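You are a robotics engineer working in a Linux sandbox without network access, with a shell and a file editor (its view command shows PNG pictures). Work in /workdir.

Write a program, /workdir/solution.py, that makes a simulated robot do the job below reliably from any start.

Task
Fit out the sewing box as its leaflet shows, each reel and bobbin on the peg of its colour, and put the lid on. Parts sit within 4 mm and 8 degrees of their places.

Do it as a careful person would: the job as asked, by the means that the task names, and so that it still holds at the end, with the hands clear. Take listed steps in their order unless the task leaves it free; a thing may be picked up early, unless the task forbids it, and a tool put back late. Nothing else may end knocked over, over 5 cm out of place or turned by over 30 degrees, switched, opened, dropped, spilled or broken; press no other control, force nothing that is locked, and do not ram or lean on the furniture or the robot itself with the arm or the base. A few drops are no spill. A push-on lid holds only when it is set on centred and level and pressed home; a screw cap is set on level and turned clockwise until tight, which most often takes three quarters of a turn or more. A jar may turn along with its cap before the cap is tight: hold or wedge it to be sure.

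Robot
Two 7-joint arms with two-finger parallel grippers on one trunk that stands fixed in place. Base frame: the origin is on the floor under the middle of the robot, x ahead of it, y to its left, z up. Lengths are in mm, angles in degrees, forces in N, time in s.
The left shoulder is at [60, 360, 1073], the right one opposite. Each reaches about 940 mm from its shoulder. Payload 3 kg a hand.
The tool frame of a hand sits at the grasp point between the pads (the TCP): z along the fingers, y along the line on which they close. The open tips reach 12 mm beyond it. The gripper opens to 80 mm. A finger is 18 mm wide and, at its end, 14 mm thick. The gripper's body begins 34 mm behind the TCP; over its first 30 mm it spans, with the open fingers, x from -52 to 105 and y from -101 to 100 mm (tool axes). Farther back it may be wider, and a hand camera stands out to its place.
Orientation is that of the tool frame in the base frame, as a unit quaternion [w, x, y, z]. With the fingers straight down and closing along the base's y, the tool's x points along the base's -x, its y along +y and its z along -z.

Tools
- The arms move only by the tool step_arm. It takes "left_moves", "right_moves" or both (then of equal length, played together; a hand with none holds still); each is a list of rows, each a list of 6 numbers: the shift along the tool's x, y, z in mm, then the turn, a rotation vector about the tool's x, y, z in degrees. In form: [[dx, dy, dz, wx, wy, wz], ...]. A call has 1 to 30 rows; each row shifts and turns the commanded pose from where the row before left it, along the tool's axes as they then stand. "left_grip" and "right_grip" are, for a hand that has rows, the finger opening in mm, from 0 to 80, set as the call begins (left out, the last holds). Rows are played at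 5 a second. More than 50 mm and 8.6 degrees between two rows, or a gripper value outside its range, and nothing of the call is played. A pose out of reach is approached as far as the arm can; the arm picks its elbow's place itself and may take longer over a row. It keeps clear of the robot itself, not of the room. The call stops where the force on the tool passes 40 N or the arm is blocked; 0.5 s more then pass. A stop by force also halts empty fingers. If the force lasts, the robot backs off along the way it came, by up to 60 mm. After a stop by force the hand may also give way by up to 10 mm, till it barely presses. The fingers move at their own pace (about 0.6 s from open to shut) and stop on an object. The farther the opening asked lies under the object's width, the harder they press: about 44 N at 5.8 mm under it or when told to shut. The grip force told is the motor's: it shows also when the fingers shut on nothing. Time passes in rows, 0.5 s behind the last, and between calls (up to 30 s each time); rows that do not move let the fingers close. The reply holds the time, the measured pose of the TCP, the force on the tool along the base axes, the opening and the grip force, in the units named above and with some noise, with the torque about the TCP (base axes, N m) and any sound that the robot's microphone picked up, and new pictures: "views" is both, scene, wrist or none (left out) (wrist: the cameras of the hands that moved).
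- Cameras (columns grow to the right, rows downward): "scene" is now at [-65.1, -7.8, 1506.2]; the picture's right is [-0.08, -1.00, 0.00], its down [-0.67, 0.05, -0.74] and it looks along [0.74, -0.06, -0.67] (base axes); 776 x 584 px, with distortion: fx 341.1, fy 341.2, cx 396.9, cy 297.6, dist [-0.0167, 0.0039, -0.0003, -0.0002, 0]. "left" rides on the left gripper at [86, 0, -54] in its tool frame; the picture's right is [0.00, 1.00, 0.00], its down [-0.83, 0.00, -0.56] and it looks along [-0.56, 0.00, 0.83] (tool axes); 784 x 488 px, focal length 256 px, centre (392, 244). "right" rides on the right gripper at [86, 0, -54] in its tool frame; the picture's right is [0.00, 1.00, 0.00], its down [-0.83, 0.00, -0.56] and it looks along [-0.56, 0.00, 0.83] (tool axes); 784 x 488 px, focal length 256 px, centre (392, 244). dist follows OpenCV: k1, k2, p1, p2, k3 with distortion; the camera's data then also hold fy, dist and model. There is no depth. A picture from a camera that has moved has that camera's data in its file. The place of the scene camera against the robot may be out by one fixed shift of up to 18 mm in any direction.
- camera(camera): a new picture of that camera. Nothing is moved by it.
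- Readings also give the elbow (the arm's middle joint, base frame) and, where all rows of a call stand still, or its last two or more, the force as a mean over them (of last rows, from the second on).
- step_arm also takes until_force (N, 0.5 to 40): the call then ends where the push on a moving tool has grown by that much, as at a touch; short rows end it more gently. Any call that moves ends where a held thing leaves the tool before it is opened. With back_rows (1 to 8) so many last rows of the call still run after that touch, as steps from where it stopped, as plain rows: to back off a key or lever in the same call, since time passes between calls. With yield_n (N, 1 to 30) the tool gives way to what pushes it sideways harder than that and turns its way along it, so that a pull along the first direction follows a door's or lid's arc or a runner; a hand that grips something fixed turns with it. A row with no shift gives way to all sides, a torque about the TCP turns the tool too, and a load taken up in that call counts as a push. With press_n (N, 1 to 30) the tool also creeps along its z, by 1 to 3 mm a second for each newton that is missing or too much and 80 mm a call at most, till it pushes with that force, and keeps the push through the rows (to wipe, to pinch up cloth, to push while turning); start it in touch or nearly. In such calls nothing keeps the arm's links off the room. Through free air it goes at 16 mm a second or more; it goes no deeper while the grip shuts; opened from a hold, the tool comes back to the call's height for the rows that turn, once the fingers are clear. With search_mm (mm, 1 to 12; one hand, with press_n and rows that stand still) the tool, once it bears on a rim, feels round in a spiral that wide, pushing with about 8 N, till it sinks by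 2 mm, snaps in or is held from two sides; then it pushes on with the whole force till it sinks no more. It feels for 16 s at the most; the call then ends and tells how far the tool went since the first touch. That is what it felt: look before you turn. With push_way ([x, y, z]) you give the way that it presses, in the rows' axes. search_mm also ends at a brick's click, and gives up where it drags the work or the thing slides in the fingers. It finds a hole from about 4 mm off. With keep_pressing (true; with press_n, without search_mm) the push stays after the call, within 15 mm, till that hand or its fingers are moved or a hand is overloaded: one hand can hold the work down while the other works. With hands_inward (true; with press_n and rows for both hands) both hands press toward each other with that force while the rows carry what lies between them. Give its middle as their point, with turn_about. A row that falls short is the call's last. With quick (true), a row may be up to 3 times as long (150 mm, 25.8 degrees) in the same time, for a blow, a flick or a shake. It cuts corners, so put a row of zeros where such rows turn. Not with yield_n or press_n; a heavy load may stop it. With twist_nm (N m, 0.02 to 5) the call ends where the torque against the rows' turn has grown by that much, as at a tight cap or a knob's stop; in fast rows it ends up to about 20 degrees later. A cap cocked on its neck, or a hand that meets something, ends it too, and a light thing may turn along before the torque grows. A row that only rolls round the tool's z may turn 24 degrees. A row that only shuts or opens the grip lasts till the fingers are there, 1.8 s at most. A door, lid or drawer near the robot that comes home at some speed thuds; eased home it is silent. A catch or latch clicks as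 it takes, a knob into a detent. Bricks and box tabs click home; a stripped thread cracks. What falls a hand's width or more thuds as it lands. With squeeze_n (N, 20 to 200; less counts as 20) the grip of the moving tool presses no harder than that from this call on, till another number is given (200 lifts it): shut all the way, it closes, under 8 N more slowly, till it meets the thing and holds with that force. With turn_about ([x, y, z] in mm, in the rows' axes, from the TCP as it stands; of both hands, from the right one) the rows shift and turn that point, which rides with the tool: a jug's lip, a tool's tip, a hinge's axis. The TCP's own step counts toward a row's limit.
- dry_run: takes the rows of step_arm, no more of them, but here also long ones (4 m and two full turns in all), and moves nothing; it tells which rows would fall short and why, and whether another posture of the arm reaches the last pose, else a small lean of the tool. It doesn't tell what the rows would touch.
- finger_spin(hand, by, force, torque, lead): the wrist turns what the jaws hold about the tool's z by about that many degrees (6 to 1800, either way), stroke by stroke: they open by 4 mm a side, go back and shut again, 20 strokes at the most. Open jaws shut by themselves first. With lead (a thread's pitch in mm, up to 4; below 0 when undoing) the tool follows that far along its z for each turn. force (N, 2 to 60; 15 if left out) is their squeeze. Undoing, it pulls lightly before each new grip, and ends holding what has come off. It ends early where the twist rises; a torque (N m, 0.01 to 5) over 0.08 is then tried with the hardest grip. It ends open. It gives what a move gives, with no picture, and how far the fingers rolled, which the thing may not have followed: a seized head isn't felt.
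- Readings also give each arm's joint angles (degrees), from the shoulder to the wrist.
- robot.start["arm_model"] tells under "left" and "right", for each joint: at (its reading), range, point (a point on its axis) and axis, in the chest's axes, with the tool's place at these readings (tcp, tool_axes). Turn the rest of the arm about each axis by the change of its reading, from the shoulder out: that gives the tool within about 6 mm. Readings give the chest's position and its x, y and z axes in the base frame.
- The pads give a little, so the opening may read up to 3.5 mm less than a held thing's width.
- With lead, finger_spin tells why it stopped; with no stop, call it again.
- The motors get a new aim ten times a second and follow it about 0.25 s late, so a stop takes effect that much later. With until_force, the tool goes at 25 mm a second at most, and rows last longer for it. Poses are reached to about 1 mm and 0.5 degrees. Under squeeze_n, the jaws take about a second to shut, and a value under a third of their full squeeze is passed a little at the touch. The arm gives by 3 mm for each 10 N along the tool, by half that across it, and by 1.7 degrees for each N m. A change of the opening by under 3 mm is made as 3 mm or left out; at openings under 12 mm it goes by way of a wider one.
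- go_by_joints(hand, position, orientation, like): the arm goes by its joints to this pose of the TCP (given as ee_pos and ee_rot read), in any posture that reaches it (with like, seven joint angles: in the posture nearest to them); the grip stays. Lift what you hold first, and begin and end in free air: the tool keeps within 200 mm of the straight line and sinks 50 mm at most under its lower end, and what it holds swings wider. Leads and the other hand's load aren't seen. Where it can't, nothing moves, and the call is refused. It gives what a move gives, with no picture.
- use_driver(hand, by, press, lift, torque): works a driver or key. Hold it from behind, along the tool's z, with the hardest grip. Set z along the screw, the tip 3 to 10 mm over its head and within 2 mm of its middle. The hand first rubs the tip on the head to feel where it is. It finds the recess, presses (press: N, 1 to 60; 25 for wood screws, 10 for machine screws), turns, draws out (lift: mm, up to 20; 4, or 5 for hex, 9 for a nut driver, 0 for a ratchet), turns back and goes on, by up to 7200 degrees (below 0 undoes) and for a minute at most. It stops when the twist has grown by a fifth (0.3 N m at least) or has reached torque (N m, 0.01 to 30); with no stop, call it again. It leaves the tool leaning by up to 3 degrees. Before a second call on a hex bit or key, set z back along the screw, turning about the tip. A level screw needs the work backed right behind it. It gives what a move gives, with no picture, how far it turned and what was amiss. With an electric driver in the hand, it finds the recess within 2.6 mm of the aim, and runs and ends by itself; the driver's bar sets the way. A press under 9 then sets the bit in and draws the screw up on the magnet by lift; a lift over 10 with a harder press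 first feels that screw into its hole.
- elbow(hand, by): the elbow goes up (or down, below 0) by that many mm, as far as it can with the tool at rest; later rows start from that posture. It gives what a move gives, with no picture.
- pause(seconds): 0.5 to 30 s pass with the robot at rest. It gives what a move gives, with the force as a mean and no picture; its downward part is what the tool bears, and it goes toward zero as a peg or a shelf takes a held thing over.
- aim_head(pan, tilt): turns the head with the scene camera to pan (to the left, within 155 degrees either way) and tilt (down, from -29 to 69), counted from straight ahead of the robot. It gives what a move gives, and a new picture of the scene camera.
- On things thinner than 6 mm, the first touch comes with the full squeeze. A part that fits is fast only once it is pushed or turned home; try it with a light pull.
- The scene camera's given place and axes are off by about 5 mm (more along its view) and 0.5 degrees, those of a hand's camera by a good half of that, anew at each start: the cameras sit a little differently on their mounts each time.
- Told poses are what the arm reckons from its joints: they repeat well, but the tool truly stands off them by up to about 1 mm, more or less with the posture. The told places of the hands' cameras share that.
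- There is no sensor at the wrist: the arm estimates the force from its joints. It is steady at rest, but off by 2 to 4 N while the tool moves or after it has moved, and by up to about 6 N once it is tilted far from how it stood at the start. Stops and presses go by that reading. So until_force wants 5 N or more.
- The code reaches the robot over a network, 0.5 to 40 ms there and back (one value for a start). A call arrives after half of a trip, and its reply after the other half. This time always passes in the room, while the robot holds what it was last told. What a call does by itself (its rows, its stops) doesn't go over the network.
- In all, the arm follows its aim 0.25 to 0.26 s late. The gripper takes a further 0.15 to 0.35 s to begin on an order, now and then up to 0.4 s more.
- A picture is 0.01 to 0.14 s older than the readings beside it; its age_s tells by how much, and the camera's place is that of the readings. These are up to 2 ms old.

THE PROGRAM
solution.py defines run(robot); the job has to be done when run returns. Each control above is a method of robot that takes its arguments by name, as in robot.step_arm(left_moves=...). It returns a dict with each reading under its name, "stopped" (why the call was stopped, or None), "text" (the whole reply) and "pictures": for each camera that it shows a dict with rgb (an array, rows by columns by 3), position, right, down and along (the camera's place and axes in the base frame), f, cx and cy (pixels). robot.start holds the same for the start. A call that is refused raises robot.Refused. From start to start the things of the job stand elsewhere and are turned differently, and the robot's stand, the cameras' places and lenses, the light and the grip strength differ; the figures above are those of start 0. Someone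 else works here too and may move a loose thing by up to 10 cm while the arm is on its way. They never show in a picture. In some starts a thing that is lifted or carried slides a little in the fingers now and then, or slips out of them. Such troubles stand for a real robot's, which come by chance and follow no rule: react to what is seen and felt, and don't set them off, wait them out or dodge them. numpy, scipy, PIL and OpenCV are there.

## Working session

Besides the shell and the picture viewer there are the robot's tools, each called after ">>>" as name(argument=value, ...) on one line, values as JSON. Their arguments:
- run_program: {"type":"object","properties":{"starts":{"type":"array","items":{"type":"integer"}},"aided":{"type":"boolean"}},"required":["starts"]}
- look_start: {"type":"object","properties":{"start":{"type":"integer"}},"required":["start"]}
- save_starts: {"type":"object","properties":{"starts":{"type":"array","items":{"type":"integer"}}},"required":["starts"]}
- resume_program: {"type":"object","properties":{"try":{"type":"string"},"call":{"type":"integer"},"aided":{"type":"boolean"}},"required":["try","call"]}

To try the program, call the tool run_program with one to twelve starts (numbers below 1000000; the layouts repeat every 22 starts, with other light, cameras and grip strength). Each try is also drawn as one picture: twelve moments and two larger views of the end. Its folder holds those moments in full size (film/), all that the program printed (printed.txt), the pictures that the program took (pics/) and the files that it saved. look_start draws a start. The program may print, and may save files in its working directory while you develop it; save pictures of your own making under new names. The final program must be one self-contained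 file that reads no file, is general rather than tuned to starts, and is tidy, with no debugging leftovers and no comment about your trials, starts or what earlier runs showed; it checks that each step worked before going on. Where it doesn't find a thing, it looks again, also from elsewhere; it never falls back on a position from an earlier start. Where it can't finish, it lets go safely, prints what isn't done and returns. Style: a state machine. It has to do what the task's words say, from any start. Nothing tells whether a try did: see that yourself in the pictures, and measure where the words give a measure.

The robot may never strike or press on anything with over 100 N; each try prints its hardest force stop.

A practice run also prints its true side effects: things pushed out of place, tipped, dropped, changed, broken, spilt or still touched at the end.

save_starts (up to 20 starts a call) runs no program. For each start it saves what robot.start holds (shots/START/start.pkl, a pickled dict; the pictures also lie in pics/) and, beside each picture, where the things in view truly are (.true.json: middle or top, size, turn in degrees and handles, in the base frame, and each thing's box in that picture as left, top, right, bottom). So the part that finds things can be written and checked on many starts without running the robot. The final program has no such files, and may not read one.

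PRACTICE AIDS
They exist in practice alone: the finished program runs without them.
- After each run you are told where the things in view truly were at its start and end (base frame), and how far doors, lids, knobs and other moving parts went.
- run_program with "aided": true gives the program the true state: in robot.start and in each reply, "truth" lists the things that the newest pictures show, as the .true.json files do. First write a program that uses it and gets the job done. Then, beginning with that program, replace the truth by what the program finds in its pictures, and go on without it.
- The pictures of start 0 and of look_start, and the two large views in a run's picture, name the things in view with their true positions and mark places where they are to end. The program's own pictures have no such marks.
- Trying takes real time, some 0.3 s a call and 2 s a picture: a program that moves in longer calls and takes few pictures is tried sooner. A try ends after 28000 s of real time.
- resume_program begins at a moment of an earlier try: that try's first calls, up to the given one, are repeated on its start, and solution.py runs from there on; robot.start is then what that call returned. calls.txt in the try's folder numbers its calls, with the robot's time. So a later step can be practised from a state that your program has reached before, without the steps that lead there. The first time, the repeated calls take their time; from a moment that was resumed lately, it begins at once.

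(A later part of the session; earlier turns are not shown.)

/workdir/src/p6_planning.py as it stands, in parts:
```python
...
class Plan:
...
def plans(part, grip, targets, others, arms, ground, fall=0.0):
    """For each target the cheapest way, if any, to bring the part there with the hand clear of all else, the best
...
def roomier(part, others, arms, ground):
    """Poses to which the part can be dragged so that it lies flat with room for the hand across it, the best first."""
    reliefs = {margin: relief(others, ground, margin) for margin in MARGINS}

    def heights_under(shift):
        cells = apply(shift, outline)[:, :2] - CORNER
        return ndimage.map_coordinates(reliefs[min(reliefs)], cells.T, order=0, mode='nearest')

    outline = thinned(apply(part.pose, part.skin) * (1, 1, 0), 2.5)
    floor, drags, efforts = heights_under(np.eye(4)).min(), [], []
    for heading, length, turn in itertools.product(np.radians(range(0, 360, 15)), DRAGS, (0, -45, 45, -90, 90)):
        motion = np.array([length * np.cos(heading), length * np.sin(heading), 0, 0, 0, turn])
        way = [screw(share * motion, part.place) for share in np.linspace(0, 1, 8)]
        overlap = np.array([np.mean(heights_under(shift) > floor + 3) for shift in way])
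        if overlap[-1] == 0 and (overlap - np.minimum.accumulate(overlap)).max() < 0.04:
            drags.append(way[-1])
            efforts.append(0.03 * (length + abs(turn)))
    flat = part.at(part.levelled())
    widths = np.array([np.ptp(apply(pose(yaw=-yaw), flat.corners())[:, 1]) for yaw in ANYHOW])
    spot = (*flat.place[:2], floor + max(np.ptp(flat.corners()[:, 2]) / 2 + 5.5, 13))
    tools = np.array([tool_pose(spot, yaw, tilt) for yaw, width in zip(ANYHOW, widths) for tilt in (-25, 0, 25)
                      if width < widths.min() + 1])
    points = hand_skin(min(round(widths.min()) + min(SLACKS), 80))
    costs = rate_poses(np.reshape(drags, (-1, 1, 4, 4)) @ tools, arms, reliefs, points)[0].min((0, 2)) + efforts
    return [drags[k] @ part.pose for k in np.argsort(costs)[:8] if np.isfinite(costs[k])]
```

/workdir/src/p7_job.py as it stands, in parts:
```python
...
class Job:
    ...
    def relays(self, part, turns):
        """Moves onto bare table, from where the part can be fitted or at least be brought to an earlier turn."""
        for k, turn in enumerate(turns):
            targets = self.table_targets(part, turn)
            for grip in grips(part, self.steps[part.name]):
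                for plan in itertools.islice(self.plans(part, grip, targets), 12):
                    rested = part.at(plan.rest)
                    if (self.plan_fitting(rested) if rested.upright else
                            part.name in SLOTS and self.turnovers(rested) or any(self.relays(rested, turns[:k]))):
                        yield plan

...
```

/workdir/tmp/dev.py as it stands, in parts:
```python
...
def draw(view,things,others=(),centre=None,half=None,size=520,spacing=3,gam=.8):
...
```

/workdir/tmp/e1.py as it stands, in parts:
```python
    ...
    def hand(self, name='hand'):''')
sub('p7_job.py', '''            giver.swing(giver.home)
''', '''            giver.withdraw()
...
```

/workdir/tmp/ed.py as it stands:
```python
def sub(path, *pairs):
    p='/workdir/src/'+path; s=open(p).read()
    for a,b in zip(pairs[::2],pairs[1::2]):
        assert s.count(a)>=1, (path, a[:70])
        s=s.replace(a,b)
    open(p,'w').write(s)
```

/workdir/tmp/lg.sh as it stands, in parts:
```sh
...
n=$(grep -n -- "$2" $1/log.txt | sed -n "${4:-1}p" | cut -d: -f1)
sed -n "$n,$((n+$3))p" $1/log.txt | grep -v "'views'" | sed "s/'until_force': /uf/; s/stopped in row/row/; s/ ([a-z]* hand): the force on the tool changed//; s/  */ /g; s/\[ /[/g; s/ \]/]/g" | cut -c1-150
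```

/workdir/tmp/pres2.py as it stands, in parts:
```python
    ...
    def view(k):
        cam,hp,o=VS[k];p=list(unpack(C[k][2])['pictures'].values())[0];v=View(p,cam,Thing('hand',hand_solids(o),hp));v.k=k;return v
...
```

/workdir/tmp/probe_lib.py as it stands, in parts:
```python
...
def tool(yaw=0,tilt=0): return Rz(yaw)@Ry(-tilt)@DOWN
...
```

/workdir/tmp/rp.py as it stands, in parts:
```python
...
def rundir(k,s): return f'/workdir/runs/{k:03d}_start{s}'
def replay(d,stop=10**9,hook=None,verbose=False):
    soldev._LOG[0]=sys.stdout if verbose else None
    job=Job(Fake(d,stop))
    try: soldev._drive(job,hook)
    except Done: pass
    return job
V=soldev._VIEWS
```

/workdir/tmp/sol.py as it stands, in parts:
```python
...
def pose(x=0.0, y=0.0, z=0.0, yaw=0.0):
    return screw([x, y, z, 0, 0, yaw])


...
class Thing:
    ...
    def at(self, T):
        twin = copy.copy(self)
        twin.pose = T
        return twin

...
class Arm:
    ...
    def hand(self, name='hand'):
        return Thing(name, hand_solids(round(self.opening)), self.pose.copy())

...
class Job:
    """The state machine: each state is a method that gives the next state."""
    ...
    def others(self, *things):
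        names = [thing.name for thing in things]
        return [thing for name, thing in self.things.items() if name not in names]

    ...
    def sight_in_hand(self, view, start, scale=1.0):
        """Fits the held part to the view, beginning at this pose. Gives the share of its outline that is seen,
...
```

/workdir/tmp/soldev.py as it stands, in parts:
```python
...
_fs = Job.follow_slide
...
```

View /workdir/tmp/top.png

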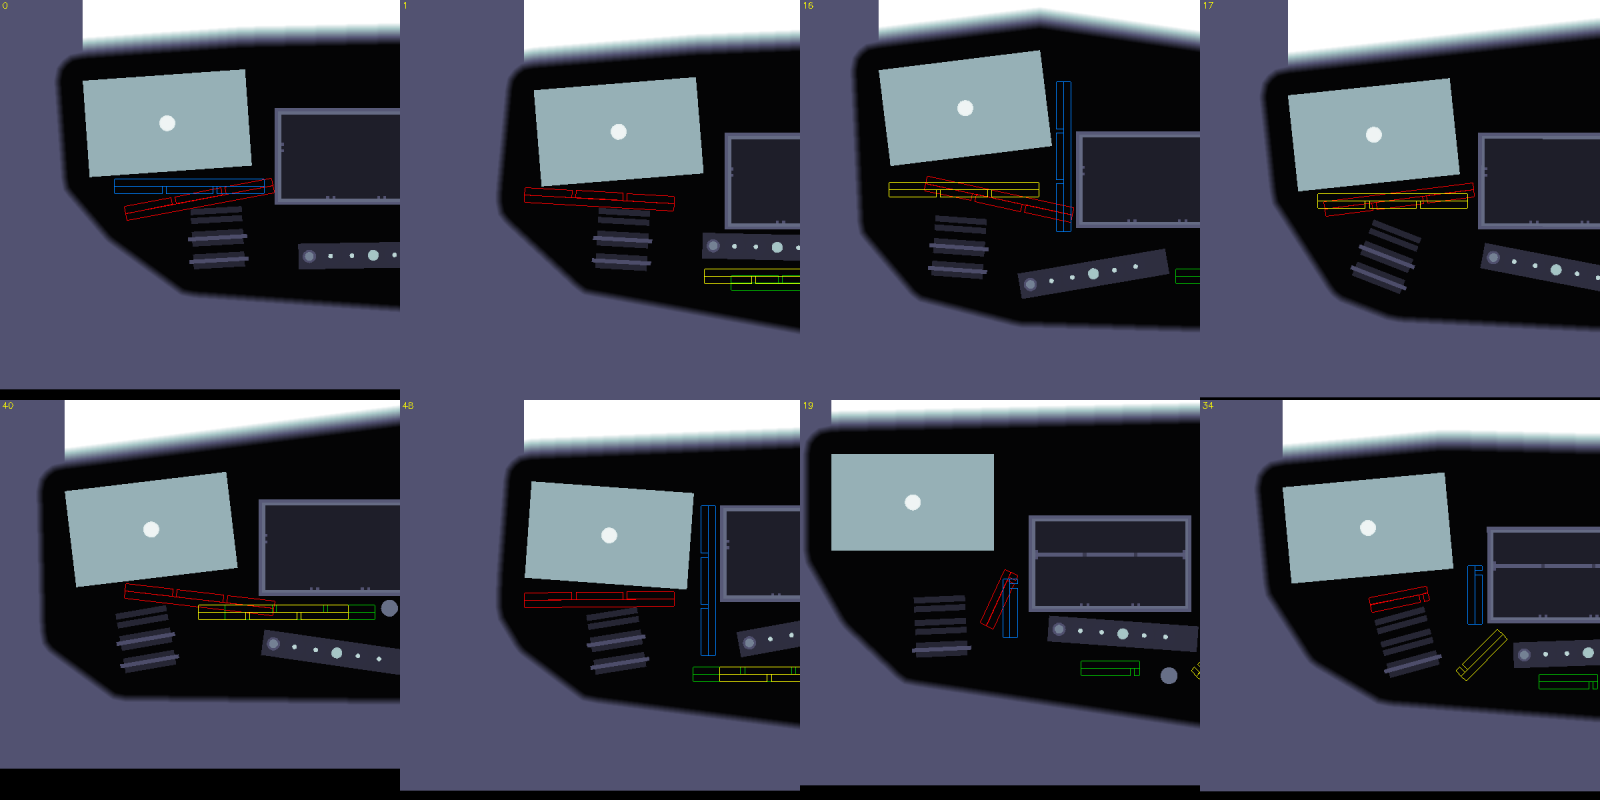

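```bash
cd /workdir/tmp && python - <<'E'
from ed import sub
sub('p6_planning.py','''    floor, drags, efforts = heights_under(np.eye(4)).min(), [], []''','''    floor, drags, efforts = heights_under(np.eye(4)).min(), [np.eye(4)], [-1]''',
'''np.reshape(drags, (-1, 1, 4, 4)) @ tools''','''np.array(drags)[:, None] @ tools''',
'''for k in np.argsort(costs)[:8] if np.isfinite(costs[k])]''','''for k in np.argsort(costs)[:8] if costs[k] < costs[0]]''')
sub('p7_job.py','itertools.islice(self.plans(part, grip, targets), 12)','self.plans(part, grip, targets)')
E
cd .. && bash tmp/build.sh dev "drop=('reel','bobbin','needle','thimble','pincushion','tape','tin','lid'),seed=1" && cd tmp && export OMP_NUM_THREADS=1 OPENBLAS_NUM_THREADS=1; cat det2.py | head -30; (timeout 280 python synth.py 'red reel,blue reel,red bobbin,blue bobbin,needle,thimble,pincu,tape,tin' 0 36 > sy_a.txt 2>&1 & timeout 280 python synth.py 'red reel,blue reel,red bobbin,blue bobbin,needle,thimble,pincu,tape,tin' 1 36 > sy_b.txt 2>&1; wait; cat sy_a.txt sy_b.txt | cut -c1-150| sort -k2,2 )
```

```text
from dev import *
class R:
    start=pickle.load(open('/workdir/shots/0/start.pkl','rb'))
S0=sol.search;SC={}
def s2(t,*a,**k):
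    r=S0(t,*a,**k);SC[t.name]=r[0];return r
sol.search=s2
for s in map(int,sys.argv[1:]):
    t0=time.time();V=[v for v in loadf(rec(s)) if v.tag in('s0','s1','s2','s4')];job=Job(R());miss=job.find_all(V)
    P=pickle.load(open(f'/workdir/tmp/det{s}.pkl','rb'));o=[]
    for n,t in job.things.items():
        e=norm(P[n][:3,3]-t.pose[:3,3]);a=0 if t.round else wrap(yaw_of(P[n])-yaw_of(t.pose))
        if n=='lid': a=wrap(2*a)/2
        if e>2 or abs(a)>1.5: o.append((n,round(e,1),round(a)))
    print(s,round(time.time()-t0),miss,o,{n:round(float(x),2) for n,x in SC.items() if x<.75},flush=True)
24 bb [ 749. -215.] L0 OK | FIT
25 bb [ 614. -300.] L0 OK | FIT
6 bb [ 666. -151.] L0 OK | FIT
7 bb [ 748. -168.] L0 OK | FIT
2 br [ 721. -258.] L90 OK | w24 c8 -40>41 L9>0 1s | FIT
20 br [ 699. -253.] L90 OK | w24 c9 20>-61 L9>0 1s | FIT
21 br [ 713. -293.] L0 OK | FIT
3 br [ 751. -220.] L90 OK | w24 c9 20>-55 L15>0 1s | FIT
16 bt [ 873. -190.] L90 OK | w54 c18 -30>39 L21>0 R-0.3/0.0 1s | FIT
17 bt [ 803. -165.] L90 OK | w54 c12 0>38 L52>0 1s | FIT
34 bt [ 945. -177.] L90 OK | drag60,0 c14 -45>-45 L90>90 4s | w54 c20 10>-44 L36>0 R-0.3/0.0 1s | FIT
35 bt [ 869. -141.] L180 OK | w54 c8 20>20 L180>180 10s | w54 c9 -40>44 L96>90 5s | w54 c6 30>-39 L21>0 1s | FIT
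26 nc [ 825. -180.] L180 OK | w16 c6 -20>27 L133>90 5s | w16 c11 20>-66 L4>0 1s | FIT
27 nc [ 808. -202.] L90 OK | w16 c24 20>-70 L0>0 0s | FIT
8 nc [ 747. -297.] L90 OK | w16 c11 30>-60 L0>0 1s | FIT
9 nc [ 749. -176.] L90 OK | w16 c5 0>0 L90>90 4s | w16 c11 20>-66 L4>0 1s | FIT
12 p [ 832. -248.] L180 OK | w53 c8 -40>41 L99>90 5s | w53 c5 30>-42 L18>0 1s | FIT
13 p [ 878. -302.] L90 OK | w53 c16 10>-49 L31>0 R-0.2/0.0 1s | FIT
30 p [ 824. -248.] L180 OK | w53 c7 -40>41 L99>90 6s | w53 c5 30>-42 L18>0 2s | FIT
31 p [ 879. -260.] L90 OK | w53 c4 30>-42 L18>0 1s | FIT
22 rb [ 642. -143.] L0 OK | FIT
23 rb [ 701. -153.] L0 OK | FIT
4 rb [ 708. -148.] L0 OK | FIT
5 rb [ 759. -147.] L90 OK | drag40,-0 c1 -10>-10 L90>90 4s | w12 c2 -0>-0 L90>90 4s | w19 c7 -40>31 L19>0 1s | FIT
0 rr [ 830. -377.] L90 OK | w24 c23 -0>-68 L22>0 1s | FIT
1 rr [ 769. -146.] L0 OK | FIT
18 rr [ 784. -181.] L90 OK | w36 c2 -10>-10 L90>90 4s | w24 c8 -40>41 L9>0 1s | FIT
19 rr [ 769. -159.] L90 OK | w24 c7 30>-51 L9>0 1s | FIT
10 t [ 673. -176.] L180 OK | w18 c8 -50>25 L105>90 4s | w18 c15 10>-51 L29>0 0s | FIT
11 t [ 735. -201.] L180 OK | w18 c10 -40>24 L116>90 4s | w18 c12 20>-50 L20>0 0s | FIT
28 t [851. -80.] L180 OK | buttonw54 c1 -20>-20 L0>0 4s | drag100,-0 c17 20>20 L180>180 4s | w18 c11 -30>34 L116>90 3s | w18 c14 10>-51 L29>0 1s | FIT
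29 t [ 771. -285.] L180 OK | w18 c8 -50>14 L116>90 4s | w18 c15 20>-41 L29>0 1s | FIT
14 tm [ 785. -226.] L180 OK | w52 c8 -50>40 L90>90 5s | w52 c6 20>-47 L23>0 1s | FIT
15 tm [ 754. -170.] L180 OK | w52 c10 -50>40 L90>90 4s | w52 c6 20>-47 L23>0 1s | FIT
32 tm [ 793. -206.] L180 OK | w52 c11 -40>44 L96>90 4s | w52 c6 20>-47 L23>0 1s | FIT
33 tm [ 758. -191.] L90 OK | w52 c4 30>-37 L23>0 1s | FIT
```

```bash
cd /workdir && grep -n "^_CFG" solution.py; (nohup sh -c 'for i in $(seq 1 400); do echo $(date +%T) $(free -m | sed -n 2p) $(ps -eo rss,comm --sort=-rss | sed -n 2,5p); sleep 10; done' > tmp/mem.log 2>&1 &)
```

```text
1875:_CFG = dict(drop=('reel','bobbin','needle','thimble','pincushion','tape','tin','lid'),seed=1)
```

>>> run_program(starts=[63,64,65], aided=true)

```text
start 63: the program ran to its end; ended at 2135 s after 1016 calls; force stops 0; side effects: none; picture: runs/022_start63/film.png
truly, at the start (base frame, mm): long divider middle [657.0, 281.0, 755.0], turned -56.0 degrees; short divider middle [601.0, 243.0, 755.0], turned -56.0 degrees; short divider middle [629.0, 262.0, 755.0], turned -56.0 degrees; peg rack middle [632.0, 4.0, 773.0], turned -76.0 degrees; cotton reel middle [717.0, -289.0, 758.0], turned 87.0 degrees; plastic bobbin middle [584.0, -250.0, 746.0], turned 69.0 degrees; cotton reel middle [632.0, -146.0, 758.0], turned 97.0 degrees; plastic bobbin middle [582.0, -311.0, 746.0], turned 63.0 degrees; cotton reel middle [801.0, -386.0, 758.0], turned 129.0 degrees; plastic bobbin middle [586.0, -202.0, 746.0], turned 101.0 degrees; cotton reel middle [680.0, -203.0, 758.0], turned 62.0 degrees; plastic bobbin middle [633.0, -352.0, 746.0], turned 125.0 degrees; brass thimble middle [791.0, -304.0, 751.0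], turned 105.0 degrees; needle case middle [731.0, -232.0, 768.0], turned 75.0 degrees; felt pincushion middle [878.0, -309.0, 758.0], turned -126.0 degrees; round tape measure middle [793.0, -216.0, 750.0], turned -54.0 degrees
truly, at the end (base frame, mm): long divider middle [776.0, -9.0, 759.0], turned -90.0 degrees; short divider middle [743.0, -47.0, 759.0], turned 0.0 degrees; short divider middle [744.0, 29.0, 759.0], turned 0.0 degrees; peg rack middle [808.0, -9.0, 781.0], turned -90.0 degrees; cotton reel middle [809.0, 55.0, 780.0], turned -123.0 degrees; plastic bobbin middle [808.0, 54.0, 804.0], turned 124.0 degrees; cotton reel middle [808.0, 23.0, 780.0], turned 104.0 degrees; plastic bobbin middle [808.0, 22.0, 804.0], turned 64.0 degrees; cotton reel middle [808.0, -41.0, 780.0], turned 105.0 degrees; cotton reel middle [808.0, -73.0, 780.0], turned 42.0 degrees; plastic bobbin middle [633.0, -352.0, 746.0], turned 125.0 degrees; brass thimble middle [809.0, 87.0, 787.0], turned 111.0 degrees; needle case middle [808.0, -117.0, 782.0], turned -137.0 degrees; felt pincushion middle [737.0, 71.0, 766.0], turned -120.0 degrees; round tape measure middle [736.0, -8.0, 758.0], turned -91.0 degrees; button tin middle [736.0, -86.0, 762.0], turned 16.0 degrees

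start 64: the program did not end by itself; ended at 1101 s after 375 calls; force stops 3, the hardest at 47 N; side effects: sb rack on the floor; picture: runs/022_start64/film.png
truly, at the start (base frame, mm): long divider middle [664.0, 274.0, 755.0], turned -66.0 degrees; short divider middle [602.0, 246.0, 755.0], turned -66.0 degrees; short divider middle [633.0, 260.0, 755.0], turned -66.0 degrees; peg rack middle [686.0, -3.0, 773.0], turned -86.0 degrees; cotton reel middle [683.0, -286.0, 758.0], turned 74.0 degrees; plastic bobbin middle [694.0, -148.0, 746.0], turned 94.0 degrees; cotton reel middle [674.0, -192.0, 758.0], turned 100.0 degrees; plastic bobbin middle [586.0, -257.0, 746.0], turned 114.0 degrees; cotton reel middle [729.0, -357.0, 758.0], turned 113.0 degrees; plastic bobbin middle [582.0, -84.0, 746.0], turned 100.0 degrees; cotton reel middle [730.0, -302.0, 758.0], turned 71.0 degrees; plastic bobbin middle [639.0, -232.0, 746.0], turned 85.0 degrees; brass thimble middle [775.0, -256.0, 751.0], turned 74.0 degrees; needle case middle [681.0, -237.0, 768.0], turned 71.0 degrees; felt pincushion middle [910.0, -302.0, 758.0], turned -101.0 degrees; round tape measure middle [779.0, -194.0, 750.0], turned -89.0 degrees
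truly, at the end (base frame, mm): long divider middle [618.0, 216.0, 782.0], turned -157.0 degrees; short divider middle [641.0, 261.0, 783.0], turned -68.0 degrees; peg rack middle [389.0, 31.0, 33.0], turned 26.0 degrees; cotton reel middle [683.0, -286.0, 758.0], turned 74.0 degrees; plastic bobbin middle [694.0, -148.0, 746.0], turned 94.0 degrees; cotton reel middle [674.0, -192.0, 758.0], turned 100.0 degrees; plastic bobbin middle [586.0, -257.0, 746.0], turned 114.0 degrees; cotton reel middle [729.0, -357.0, 758.0], turned 113.0 degrees; plastic bobbin middle [582.0, -84.0, 746.0], turned 100.0 degrees; cotton reel middle [730.0, -302.0, 758.0], turned 71.0 degrees; plastic bobbin middle [639.0, -232.0, 746.0], turned 85.0 degrees; brass thimble middle [775.0, -256.0, 751.0], turned 74.0 degrees; needle case middle [681.0, -237.0, 768.0], turned 71.0 degrees; felt pincushion middle [910.0, -302.0, 758.0], turned -101.0 degrees; round tape measure middle [779.0, -194.0, 750.0], turned -89.0 degrees; button tin middle [872.0, -192.0, 754.0], turned -63.0 degrees

start 65: the program ran to its end; ended at 2060 s after 1053 calls; force stops 0; side effects: none; picture: runs/022_start65/film.png
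truly, at the start (base frame, mm): long divider middle [671.0, 252.0, 755.0], turned -104.0 degrees; short divider middle [605.0, 268.0, 755.0], turned -104.0 degrees; short divider middle [638.0, 260.0, 755.0], turned -104.0 degrees; peg rack middle [626.0, -26.0, 773.0], turned -73.0 degrees; cotton reel middle [830.0, -329.0, 758.0], turned 56.0 degrees; plastic bobbin middle [722.0, -171.0, 746.0], turned 76.0 degrees; cotton reel middle [668.0, -188.0, 758.0], turned 90.0 degrees; plastic bobbin middle [664.0, -260.0, 746.0], turned 87.0 degrees; cotton reel middle [686.0, -381.0, 758.0], turned 55.0 degrees; plastic bobbin middle [616.0, -205.0, 746.0], turned 76.0 degrees; cotton reel middle [734.0, -218.0, 758.0], turned 119.0 degrees; plastic bobbin middle [593.0, -276.0, 746.0], turned 116.0 degrees; brass thimble middle [720.0, -275.0, 751.0], turned 74.0 degrees; needle case middle [769.0, -331.0, 768.0], turned 86.0 degrees; felt pincushion middle [947.0, -320.0, 758.0], turned -93.0 degrees; round tape measure middle [805.0, -216.0, 750.0], turned -108.0 degrees
truly, at the end (base frame, mm): long divider middle [777.0, -9.0, 759.0], turned -89.0 degrees; short divider middle [745.0, -47.0, 759.0], turned 1.0 degrees; short divider middle [744.0, 29.0, 759.0], turned 1.0 degrees; peg rack middle [809.0, -9.0, 781.0], turned -89.0 degrees; cotton reel middle [809.0, 55.0, 780.0], turned 14.0 degrees; plastic bobbin middle [808.0, 55.0, 804.0], turned -50.0 degrees; cotton reel middle [809.0, 23.0, 780.0], turned -177.0 degrees; plastic bobbin middle [809.0, 23.0, 804.0], turned 144.0 degrees; cotton reel middle [810.0, -41.0, 780.0], turned -94.0 degrees; plastic bobbin middle [809.0, -41.0, 804.0], turned 77.0 degrees; cotton reel middle [810.0, -73.0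, 780.0], turned 82.0 degrees; plastic bobbin middle [810.0, -73.0, 804.0], turned -78.0 degrees; brass thimble middle [808.0, 86.0, 787.0], turned 119.0 degrees; needle case middle [811.0, -104.0, 780.0], turned -146.0 degrees; felt pincushion middle [736.0, 68.0, 766.0], turned -44.0 degrees; round tape measure middle [737.0, -9.0, 758.0], turned -87.0 degrees
```

```bash
cd /workdir && awk '{print $4}' tmp/mem.log | sort -n | tail -1; sort -k4 -n tmp/mem.log | tail -2; grep -n "STATE\|plan \|STOP\|hunt\|search\|SLIDE\|OUT_OF\|TRUTH" runs/022_start64/log.txt | sed "s/array//; s/  */ /g; s/\[ /[/g; s/ \]/]/g" | grep -v "STATE \(align\|insert\|release\|check\|choose\|grasp\|carry\)" | awk 'NR>20' | head -60 | cut -c1-210
```

```text
3947
01:27:03 Mem: 3984 3894 138 13 151 89 1333016 python3.13 1229520 python3.13 1211920 python3.13 18436 process_api
01:27:13 Mem: 3984 3947 116 13 90 37 1391600 python3.13 1241012 python3.13 1209972 python3.13 18472 process_api
57: plan left cost 9.2 fall 0.0 pick [-65.82 10.] 477 place [-89.81 10.] 704 hold [0. 90. 22.] open 15 lean 0>0>0 roll 0.00 0.00 to box
99:STATE accept long divider
101:STATE approach first short divider
102: plan left cost 1.7 fall 0.0 pick [-65.82 5.] 494 place [-0.16 5.] 689 hold [0. 0. 25.] open 15 lean 0>0>0 roll 0.00 0.00 to box
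124: SLIDE [-0.2 2.83 -0.16 6.25 0.07 0.32] 0.69 > 0.74
132: #71 l 5 {'until_force': 8} t141 [773.2, 28.6, 780.4] F [-0.2, -0.2, 0.7] o 4.0 STOP stopped in row 5 (left hand): the force on the tool changed 
140: search box () (([864.1, 149.6, 740.3]), 2, 0) 0.47 1s
141:STATE put_back first short divider
148: SLIDE [-0.12 5.49 -1.04 12.3 -0.05 0.36] 0.74 > 0.54
149: #79 l 5 {'until_force': 10} t158 [637.8, 260.8, 808.9] F [1.5, -0.7, 3.6] o 4.2 STOP stopped in row 4 (left hand): the force on the tool changed 
152: #81 l 3 t160 [641.3, 261.1, 804.9] F [1.2, -0.3, 6.6] o 4.4 STOP stopped in row 3 (left hand): the force on the tool passed i 
153: #82 l 29 {'until_force': 8} t162 [642.7, 259.7, 804.4] F [0.9, -1.3, 5.3] o 4.3 STOP stopped in row 7 (left hand): the force on the tool changed 
158: #86 l 4 {'until_force': 10} t169 [633.7, 261.4, 804.1] F [-0.2, -0.2, 4.5] o 4.3 STOP stopped in row 3 (left hand): the force on the tool changed 
161: #88 l 2 t171 [638.1, 261.2, 801.1] F [1.1, 1.0, 4.9] o 4.5 STOP stopped in row 2 (left hand): the force on the tool passed i 
162: #89 l 25 {'until_force': 8} t172 [637.8, 261.7, 801.4] F [0.5, 1.0, 3.7] o 4.4 STOP stopped in row 5 (left hand): the force on the tool changed 
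167: SLIDE [0.27 2.39 -0.78 5.02 -0.1 0.3] 0.54 > 0.46
168: #93 l 4 {'until_force': 10} t179 [635.0, 260.5, 802.7] F [1.5, 0.8, 3.6] o 4.3 STOP stopped in row 3 (left hand): the force on the tool changed 
171: #95 l 2 t181 [638.3, 261.7, 800.1] F [1.1, -0.3, 3.7] o 4.5 STOP stopped in row 2 (left hand): the force on the tool passed i 
172: #96 l 24 {'until_force': 8} t183 [638.7, 262.5, 800.1] F [0.9, -0.4, 3.1] o 4.4 STOP stopped in row 6 (left hand): the force on the tool changed 
181:STATE search_again first short divider
192: hunt second short divider 3 [628.6 222. 782.4] -148 lean 165 0.69 6s
196: hunt first short divider 3 [658.9 316.8 767.9] 110 lean 90 0.42 5s
207: hunt first short divider 5 [723.4 271.7 753.3] 14 lean 101 0.64 12s
209:STATE make_way first short divider
210:STATE approach first short divider
211: plan left cost 0.4 fall 0.0 pick [-110. -10.] 582 place [-65. -10.] 548 hold [-23.54 -1.97 6.4] open 10 lean 101>101>101 roll 0.00 0.00 to [668.63 348.58 755.4]
216:STATE back_off first short divider
218:STATE search_again first short divider
231: hunt second short divider 3 [636.2 312.6 771.9] 122 lean 90 0.48 6s
235: hunt first short divider 3 [709.2 298. 759.3] -141 lean 153 0.75 7s
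246: hunt first short divider 5 [707.8 195.6 768.5] -14 lean 156 0.53 8s
272: hunt second short divider 8 [711.9 301.6 752.6] 23 lean 90 0.84 10s
276: hunt first short divider 8 [716.5 271. 759.] -160 lean 0 0.75 11s
289: hunt first short divider 5 [727. 244.9 764.9] -155 lean 95 0.67 11s
291:STATE make_way first short divider
292:STATE approach first short divider
293: plan left cost 0.2 fall 0.0 pick [-20. -10.] 629 place [-65. -10.] 575 hold [-23.68 2.45 8.77] open 10 lean 95>95>95 roll -0.00 -0.00 to [680.31 183.59 765.95]
299:STATE back_off first short divider
301:STATE search_again first short divider
314: hunt second short divider 3 [707.6 298.8 762.1] 20 lean 24 0.85 3s
318: hunt first short divider 3 [720.4 255.8 763.4] -158 lean 0 0.77 7s
329: hunt first short divider 5 [732.1 245.3 757.2] -151 lean 92 0.66 11s
331:STATE make_way first short divider
332:STATE approach first short divider
333: plan left cost 1.5 fall 0.0 pick [-70. 0.] 599 place [-115. 0.] 556 hold [-32.34 9.09 9.98] open 10 lean 92>92>92 roll 0.00 0.00 to [684.91 183. 757.5]
338:STATE back_off first short divider
340:STATE search_again first short divider
355: hunt first short divider 3 [717.6 262.4 764.2] -153 lean 180 0.79 7s
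366: hunt first short divider 5 [729.9 245.2 760.5] -174 lean 92 0.64 10s
368:STATE make_way first short divider
369:STATE approach first short divider
370: plan left cost 3.1 fall 0.0 pick [-50. 20.] 554 place [-95. 20.] 548 hold [25.84 4.41 10.01] open 10 lean 92>92>92 roll -0.00 -0.00 to [663.8 194.07 760.93]
375:STATE back_off first short divider
377:STATE search_again first short divider
392: hunt first short divider 3 [717.8 262.6 763.5] 45 lean 180 0.78 7s
403: hunt first short divider 5 [650.9 314.4 771.3] 115 lean 39 0.66 11s
405:STATE make_way first short divider
406:STATE approach first short divider
407: plan left cost 10.2 fall 0.0 pick [21.96 -15.22] 562 place [-180. -5.] 676 hold [-5.41 0. 18.01] open 27 lean 39>44>90 roll -0.00 -0.12 to [622.14 -131.79 742.1]
413:STATE back_off first short divider
```

View /workdir/runs/022_start64/film.png

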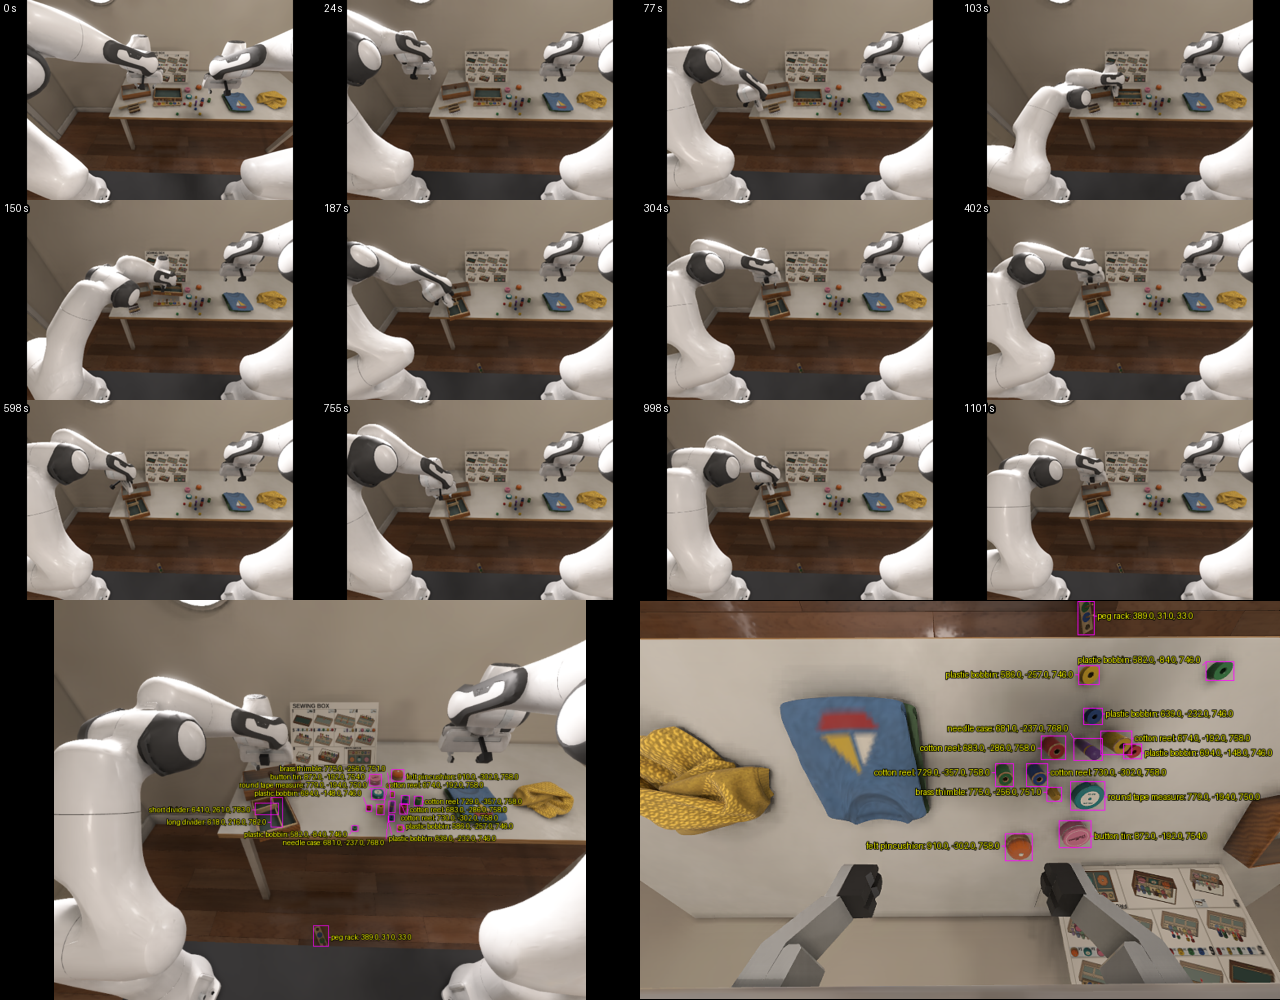

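```bash
cd /workdir && awk 'NR%12==1{print $1,$4,$9,$11,$13}' tmp/mem.log | head -20; sed -n 112,150p runs/022_start64/log.txt | sed "s/'until_force': /uf/; s/stopped in row/row/; s/ ([a-z]* hand): the force on the tool changed//; s/  */ /g; s/\[ /[/g; s/ \]/]/g" | cut -c1-170
```

```text
01:03:41 347 14920 14400 4228
01:05:41 594 132800 127468 127436
01:07:41 954 258600 253248 253032
01:09:41 1088 312528 306940 299784
01:11:42 1393 439264 416740 383808
01:13:42 1657 527016 521888 454800
01:15:42 2078 636920 632192 611356
01:17:42 2300 751308 705312 681760
01:19:43 2711 934596 844328 773468
01:21:43 2952 985136 938252 881404
01:23:43 3301 1118632 1020860 1001528
01:25:43 3651 1254196 1121764 1120316
01:28:39 2740 1270852 1221140 18308
01:30:39 2959 1389200 1362564 17336
01:32:39 3108 1511704 1376760 17336
01:34:40 3227 1634388 1389200 16840
01:36:40 3274 1690376 1358860 16840
01:38:40 3283 1767524 1303604 17256
01:40:40 3656 1917124 1496896 16804
01:42:40 1869 1581952 17320 13336
STATE grasp first short divider
 #60 l 6 {'squeeze_n': 200, 'left_grip': 0.0} t121 [633.6, 259.7, 768.4] F [-0.8, -0.8, 0.9] o 4.0 
 #61 l 1 {'views': 'wrist'} t122 [633.6, 259.7, 768.4] F [-0.7, -0.8, 0.8] o 4.0 
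 fit first short divider [61] sup 0.63 at [633.95 260.01 742.98] d [0.44 0.11 -0.] [0. 0. -0.08]
 fit first short divider [61] sup 0.69 at [633.76 259.91 743.77] d [-0.19 -0.1 0.79] [0.01 0.15 -0.17]
STATE carry first short divider
 #62 l 5 t124 [633.8, 259.8, 783.7] F [-0.7, 0.3, 0.0] o 4.0 
 #63 l 2 t124 [633.7, 259.8, 788.4] F [-0.5, 0.5, -0.5] o 4.0 
 #64 l 18 t129 [773.7, 28.0, 839.9] F [0.0, -0.3, 0.1] o 4.0 
STATE align first short divider
 #65 l 2 {uf10} t130 [773.8, 28.2, 839.6] F [0.1, -0.3, -0.1] o 4.0 
 #66 l 1 {'views': 'wrist'} t130 [773.8, 28.2, 839.7] F [0.1, -0.3, 0.0] o 4.0 
 SLIDE [-0.2 2.83 -0.16 6.25 0.07 0.32] 0.69 > 0.74
 fit box [66] sup 0.80 at [792.26 -9.48 740.4] d [-0.4 -0.27 0.19] [0. 0. 0.14]
 #67 l 5 {uf10} t133 [773.9, 28.7, 809.3] F [-0.3, -0.7, 1.1] o 4.0 
 #68 l 1 {'views': 'wrist'} t133 [773.8, 28.8, 809.3] F [-0.4, -0.8, 1.1] o 4.0 
 fit box [66, 68] sup 0.78 at [792.21 -9.52 740.58] d [-0.05 -0.03 0.3] [0. 0. 0.01]
STATE insert first short divider
 #69 l 2 t134 [774.9, 29.0, 803.8] F [-0.7, -0.9, 0.9] o 4.0 
 #70 l 23 {uf8} t140 [773.0, 28.8, 784.4] F [-1.6, 0.2, 5.3] o 4.0 
 #71 l 5 {uf8} t141 [773.2, 28.6, 780.4] F [-0.2, -0.2, 0.7] o 4.0 STOP row 5 
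 #72 l 11 t144 [773.5, 28.5, 809.5] F [-0.1, -0.4, -4.9] o 4.0 
STATE align first short divider
 #73 l 5 {uf10} t146 [773.2, 28.7, 841.5] F [-0.2, -0.5, -3.7] o 4.0 
 #74 l 1 {'views': 'wrist'} t147 [773.2, 28.7, 841.4] F [-0.2, -0.4, -3.7] o 4.0 
 fit box [74] sup 0.04 at [794.28 -7.47 741.33] d [2.07 2.05 0.98] [0. 0. -0.07]
 fit box [74] sup 0.07 at [799.23 -17.05 741.15] d [7.02 -7.54 0.8] [0. 0. -3.12]
 presence box 0.24
 search box () (array([864.1, 149.6, 740.3]), 2, 0) 0.47 1s
STATE put_back first short divider
STATE carry first short divider
 #75 l 5 t150 [772.8, 28.5, 856.2] F [0.1, 0.5, -2.2] o 4.0 
 #76 l 18 t154 [635.0, 260.3, 816.5] F [0.6, -0.1, 0.5] o 4.0 
STATE align first short divider
 #77 l 2 {uf10} t155 [633.7, 260.1, 816.9] F [0.2, -0.2, -0.7] o 4.0 
 #78 l 1 {'views': 'wrist'} t156 [634.4, 259.8, 816.5] F [-1.0, -0.7, -0.6] o 4.0 
 SLIDE [-0.12 5.49 -1.04 12.3 -0.05 0.36] 0.74 > 0.54
 #79 l 5 {uf10} t158 [637.8, 260.8, 808.9] F [1.5, -0.7, 3.6] o 4.2 STOP row 4 
 #80 l 1 {'views': 'wrist'} t158 [638.0, 260.4, 808.4] F [1.6, -0.8, 4.4] o 4.2 
```

```bash
cd /workdir/tmp && cat rp.py; ls ../runs/022_start64/pics | sed -n 14,26p | tr '\n' ' '; grep -n "def draw" -A12 dev.py | head -40
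```

```text
import sys,pickle,glob,time
sys.path.insert(0,'/workdir/tmp')
import soldev
from soldev import *
from dev import draw,sheet
def calls(d,rgb=True):
    f=open(d+'/calls.pkl','rb');C=[]
    while True:
        try: c=pickle.load(f)
        except EOFError: break
        C.append(c)
    return C
def unpack(r):
    r=dict(r);r['pictures']={k:{**p,'rgb':cv2.imdecode(p['rgb'],1)} for k,p in r['pictures'].items()};return r
class Done(Exception): pass
class Fake:
    replay=True
    class Refused(Exception): pass
    def __init__(s,d,stop=10**9):
        s.C=calls(d);s.start=unpack(s.C[0][2]);s.n=0;s.stop=stop
    def __getattr__(s,name):
        def call(**kw):
            if s.n+1>=len(s.C) or s.n>=s.stop: raise Done
            s.n+=1;n,k,r=s.C[s.n]
            if n!=name or set(k)!=set(kw): print('DIVERGED at',s.n);raise Done
            soldev._logcall(s.n,name,kw,r)
            return unpack(r)
        return call
def rundir(k,s): return f'/workdir/runs/{k:03d}_start{s}'
def replay(d,stop=10**9,hook=None,verbose=False):
    soldev._LOG[0]=sys.stdout if verbose else None
    job=Job(Fake(d,stop))
    try: soldev._drive(job,hook)
    except Done: pass
    return job
V=soldev._VIEWS
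014_left.png 020_right.json 020_right.png 023_right.json 023_right.png 025_right.json 025_right.png 028_right.json 028_right.png 031_right.json 031_right.png 037_right.json 037_right.png 25:def draw(view,things,others=(),centre=None,half=None,size=520,spacing=3,gam=.8):
26-    P=[Outline(view,t,list(others)+list(things),spacing) for t in things]
27-    px=np.vstack([o.pixels for o in P])
28-    if centre is None:
29-        lo,hi=px.min(0),px.max(0);c=(lo+hi)/2;half=half or (hi-lo).max()/2+8
30-    else: c=view.project(np.array(centre,float))
31-    S=size/(2*half);g=np.mgrid[:size,:size][::-1].transpose(1,2,0)
32-    uv=(c-(g-size/2)/S).astype('f4')
33-    im=cv2.remap(view.image,uv[...,0],uv[...,1],cv2.INTER_CUBIC)
34-    im=np.ascontiguousarray((255*np.clip(im/1.25,0,1)**gam).astype('u1')[...,::-1])
35-    for p in px:
36-        q=(c-p)*S+size/2;cv2.circle(im,(int(q[0]*4),int(q[1]*4)),5,(255,255,0),-1,cv2.LINE_AA,2)
37-    cv2.putText(im,str(getattr(view,'k','')),(4,16),0,.55,(0,0,255),2)
```

View /workdir/tmp/a.png

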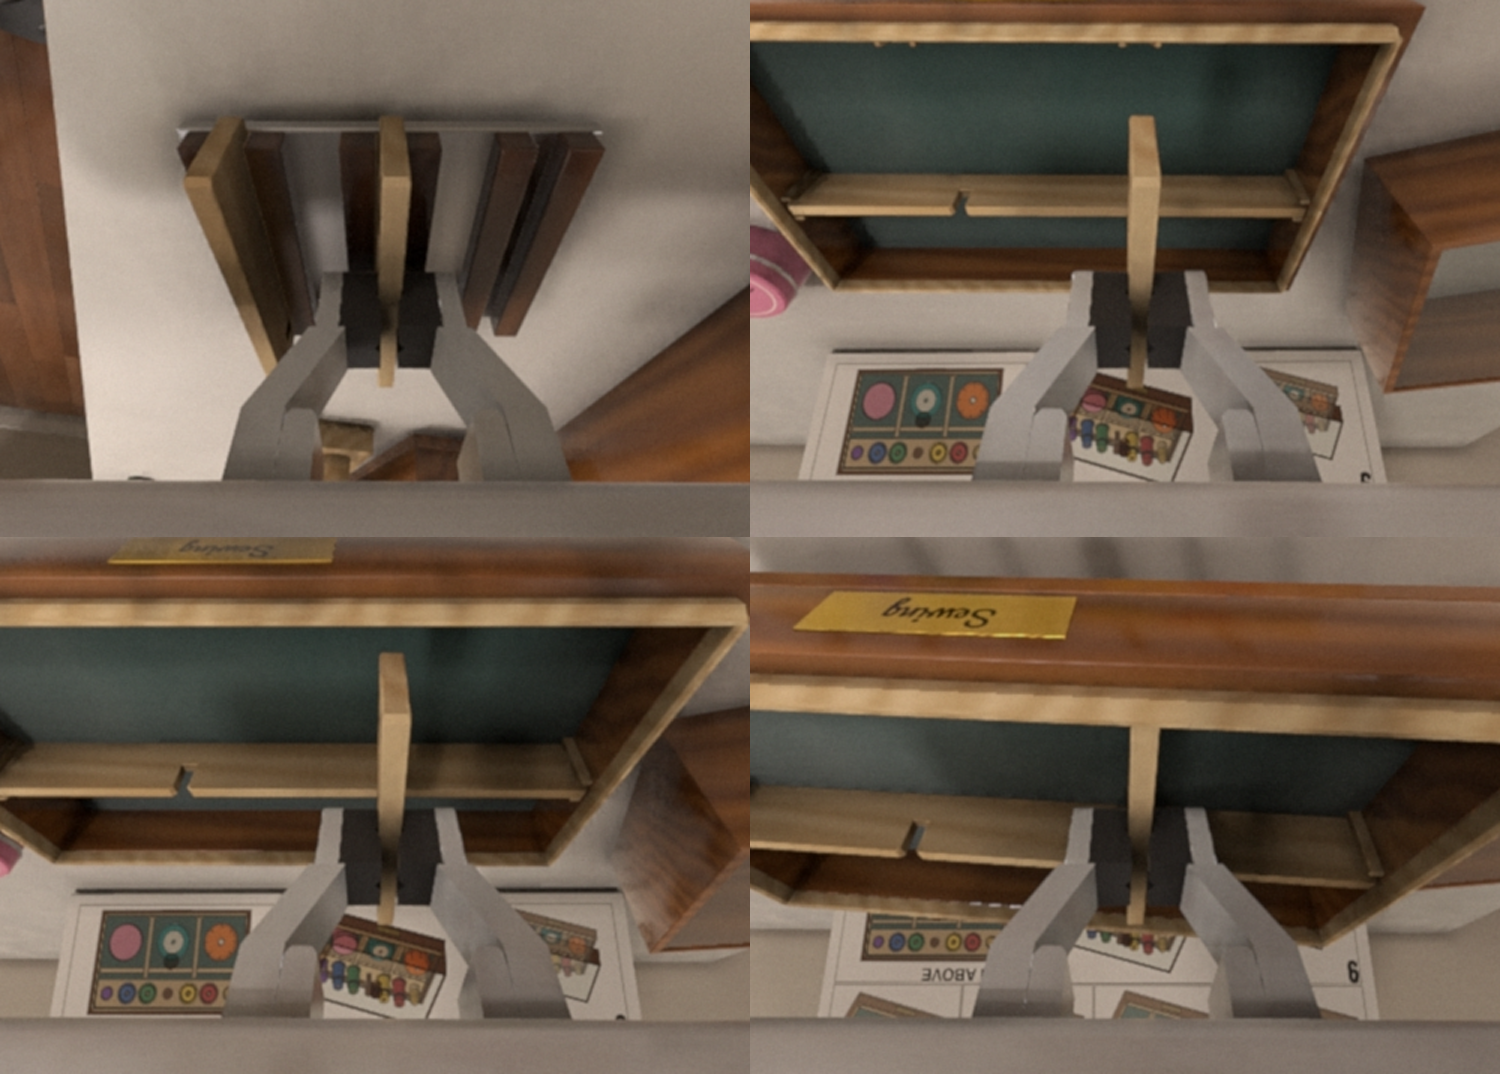

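```bash
cd /workdir/tmp && export OMP_NUM_THREADS=1 OPENBLAS_NUM_THREADS=1; for d in ../runs/0{13,14,15,16,17,18,21,22}_*; do awk -v d=$(basename $d) '/^STATE/{p=$3" "$4} /SLIDE/{print d,p,$0}' $d/log.txt 2>/dev/null; done | sed "s/  */ /g; s/\[ /[/g; s/ \]/]/g; s/_start/ /; s/SLIDE //" | cut -c1-100; cat > d3.py <<'E'
from rp import *
ims=[]
def fs(self,view):
    if view.k==66:
        tool,(sup,before)=self.arm.pose,self.sight
        ims.append(draw(V[61],[self.held_shape.at(V[61].hand.pose@before)],self.others(self.part),half=110))
        ims.append(draw(view,[self.held_shape.at(tool@before)],self.others(self.part),half=110))
        print('unmoved',self.sight_in_hand(view,tool@before,0.05)[0],'free',self.sight_in_hand(view,tool@before,1)[0])
        soldev._fs(self,view)
        ims.append(draw(view,[self.held_shape.at(tool@self.sight[1])],self.others(self.part),half=110))
    else: soldev._fs(self,view)
Job.follow_slide=fs
replay(rundir(22,64),67)
cv2.imwrite('a.png',np.hstack(ims))
E
python d3.py; cat memrp.txt | tr '\n' ';'
```

```text
017 46 red reel [-3.42 -0.11 -5.65 -0.07 5.88 -0.01] 0.67 > 0.70
017 46 yellow bobbin [-0.07 0.04 -3. 0.02 0.22 0.] 0.57 > 0.88
017 46 thimble [1.78 -0.02 -1.96 -0. -6.34 -0.03] 0.77 > 0.69
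017 46 pincushion [-2.61 0.28 -0.49 0.07 5.19 0.03] 0.69 > 0.56
017 47 lid [-0.18 1.58 -1.11 1.03 0.17 0.24] 0.60 > 0.75
017 48 second short [-0.02 0.14 -2.79 0.31 -0.04 0.06] 0.95 > 0.96
017 48 needle case [-0.26 -0.04 -6.65 -0.02 0.31 0.] 0.91 > 0.74
017 48 button tin [-1.8 0.07 2.56 0.06 4.23 0.01] 0.97 > 0.92
017 50 long divider [-0.24 2.69 -9.03 5.77 0.08 -0.09] 0.87 > 0.99
017 50 second short [0.03 3.09 -2.63 6.71 0.03 0.24] 0.90 > 0.97
017 50 red bobbin [0.14 -0.02 -1.78 -0.01 0.16 0.] 0.85 > 0.88
017 50 yellow bobbin [0.05 -0.05 -1.76 -0.04 -0.15 0.] 0.42 > 0.73
017 50 thimble [0.03 -0.05 -0.81 -0.01 0.05 -0.] 0.84 > 0.68
018 55 long divider [0.17 -0.73 -0.88 -1.07 0.01 0.12] 0.98 > 0.96
018 55 rack [-4.01 -1.21 -13.04 0.02 2.75 0.47] 0.79 > 0.72
018 57 long divider [-0.37 1.22 -1.58 4.66 0.05 0.28] 0.13 > 0.27
018 57 long divider [-0.08 -0.36 -0.49 -0.96 0. -0.52] 0.27 > 0.25
018 58 long divider [-0.17 -2.81 -15.66 -5.67 -0.01 0.23] 0.71 > 0.71
021 59 rack [-1.71 -4.71 0.44 -5.78 2.46 0.08] 0.77 > 0.74
021 61 second short [-0.11 2.66 -3.04 6.48 0.15 -0.01] 0.90 > 0.96
021 61 red reel [-1.22 0.19 0.89 -0.07 2.11 -0.06] 0.77 > 0.72
022 63 yellow reel [-5.82 0.11 -10.78 0.04 12.64 0.03] 0.85 > 0.52
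022 63 needle case [0.16 -0. 0.79 0.07 -0.52 -0.] 0.81 > 0.78
022 63 pincushion [-2.73 0.14 -0.46 0.05 5.94 0.02] 0.68 > 0.51
022 64 first short [-0.2 2.83 -0.16 6.25 0.07 0.32] 0.69 > 0.74
022 64 first short [-0.12 5.49 -1.04 12.3 -0.05 0.36] 0.74 > 0.54
022 64 first short [0.27 2.39 -0.78 5.02 -0.1 0.3] 0.54 > 0.46
022 65 red reel [-1.11 -0.06 -3.4 -0.05 1.13 0.] 0.92 > 0.89
022 65 red bobbin [-2.01 0.03 -2.45 0. 6.36 -0.] 0.48 > 0.98
022 65 needle case [-10.93 -0.06 -0.62 0. 13.35 0.05] 0.59 > 0.52
022 65 thimble [-1.73 -0.09 -1.73 -0. 6.42 0.] 0.77 > 0.75
unmoved 0.5714285714285714 free 0.6261682242990654
loaded 270;53 401 0;75 401 0;98 401 0;141 373 0;182 374 0;293 403 0;
```

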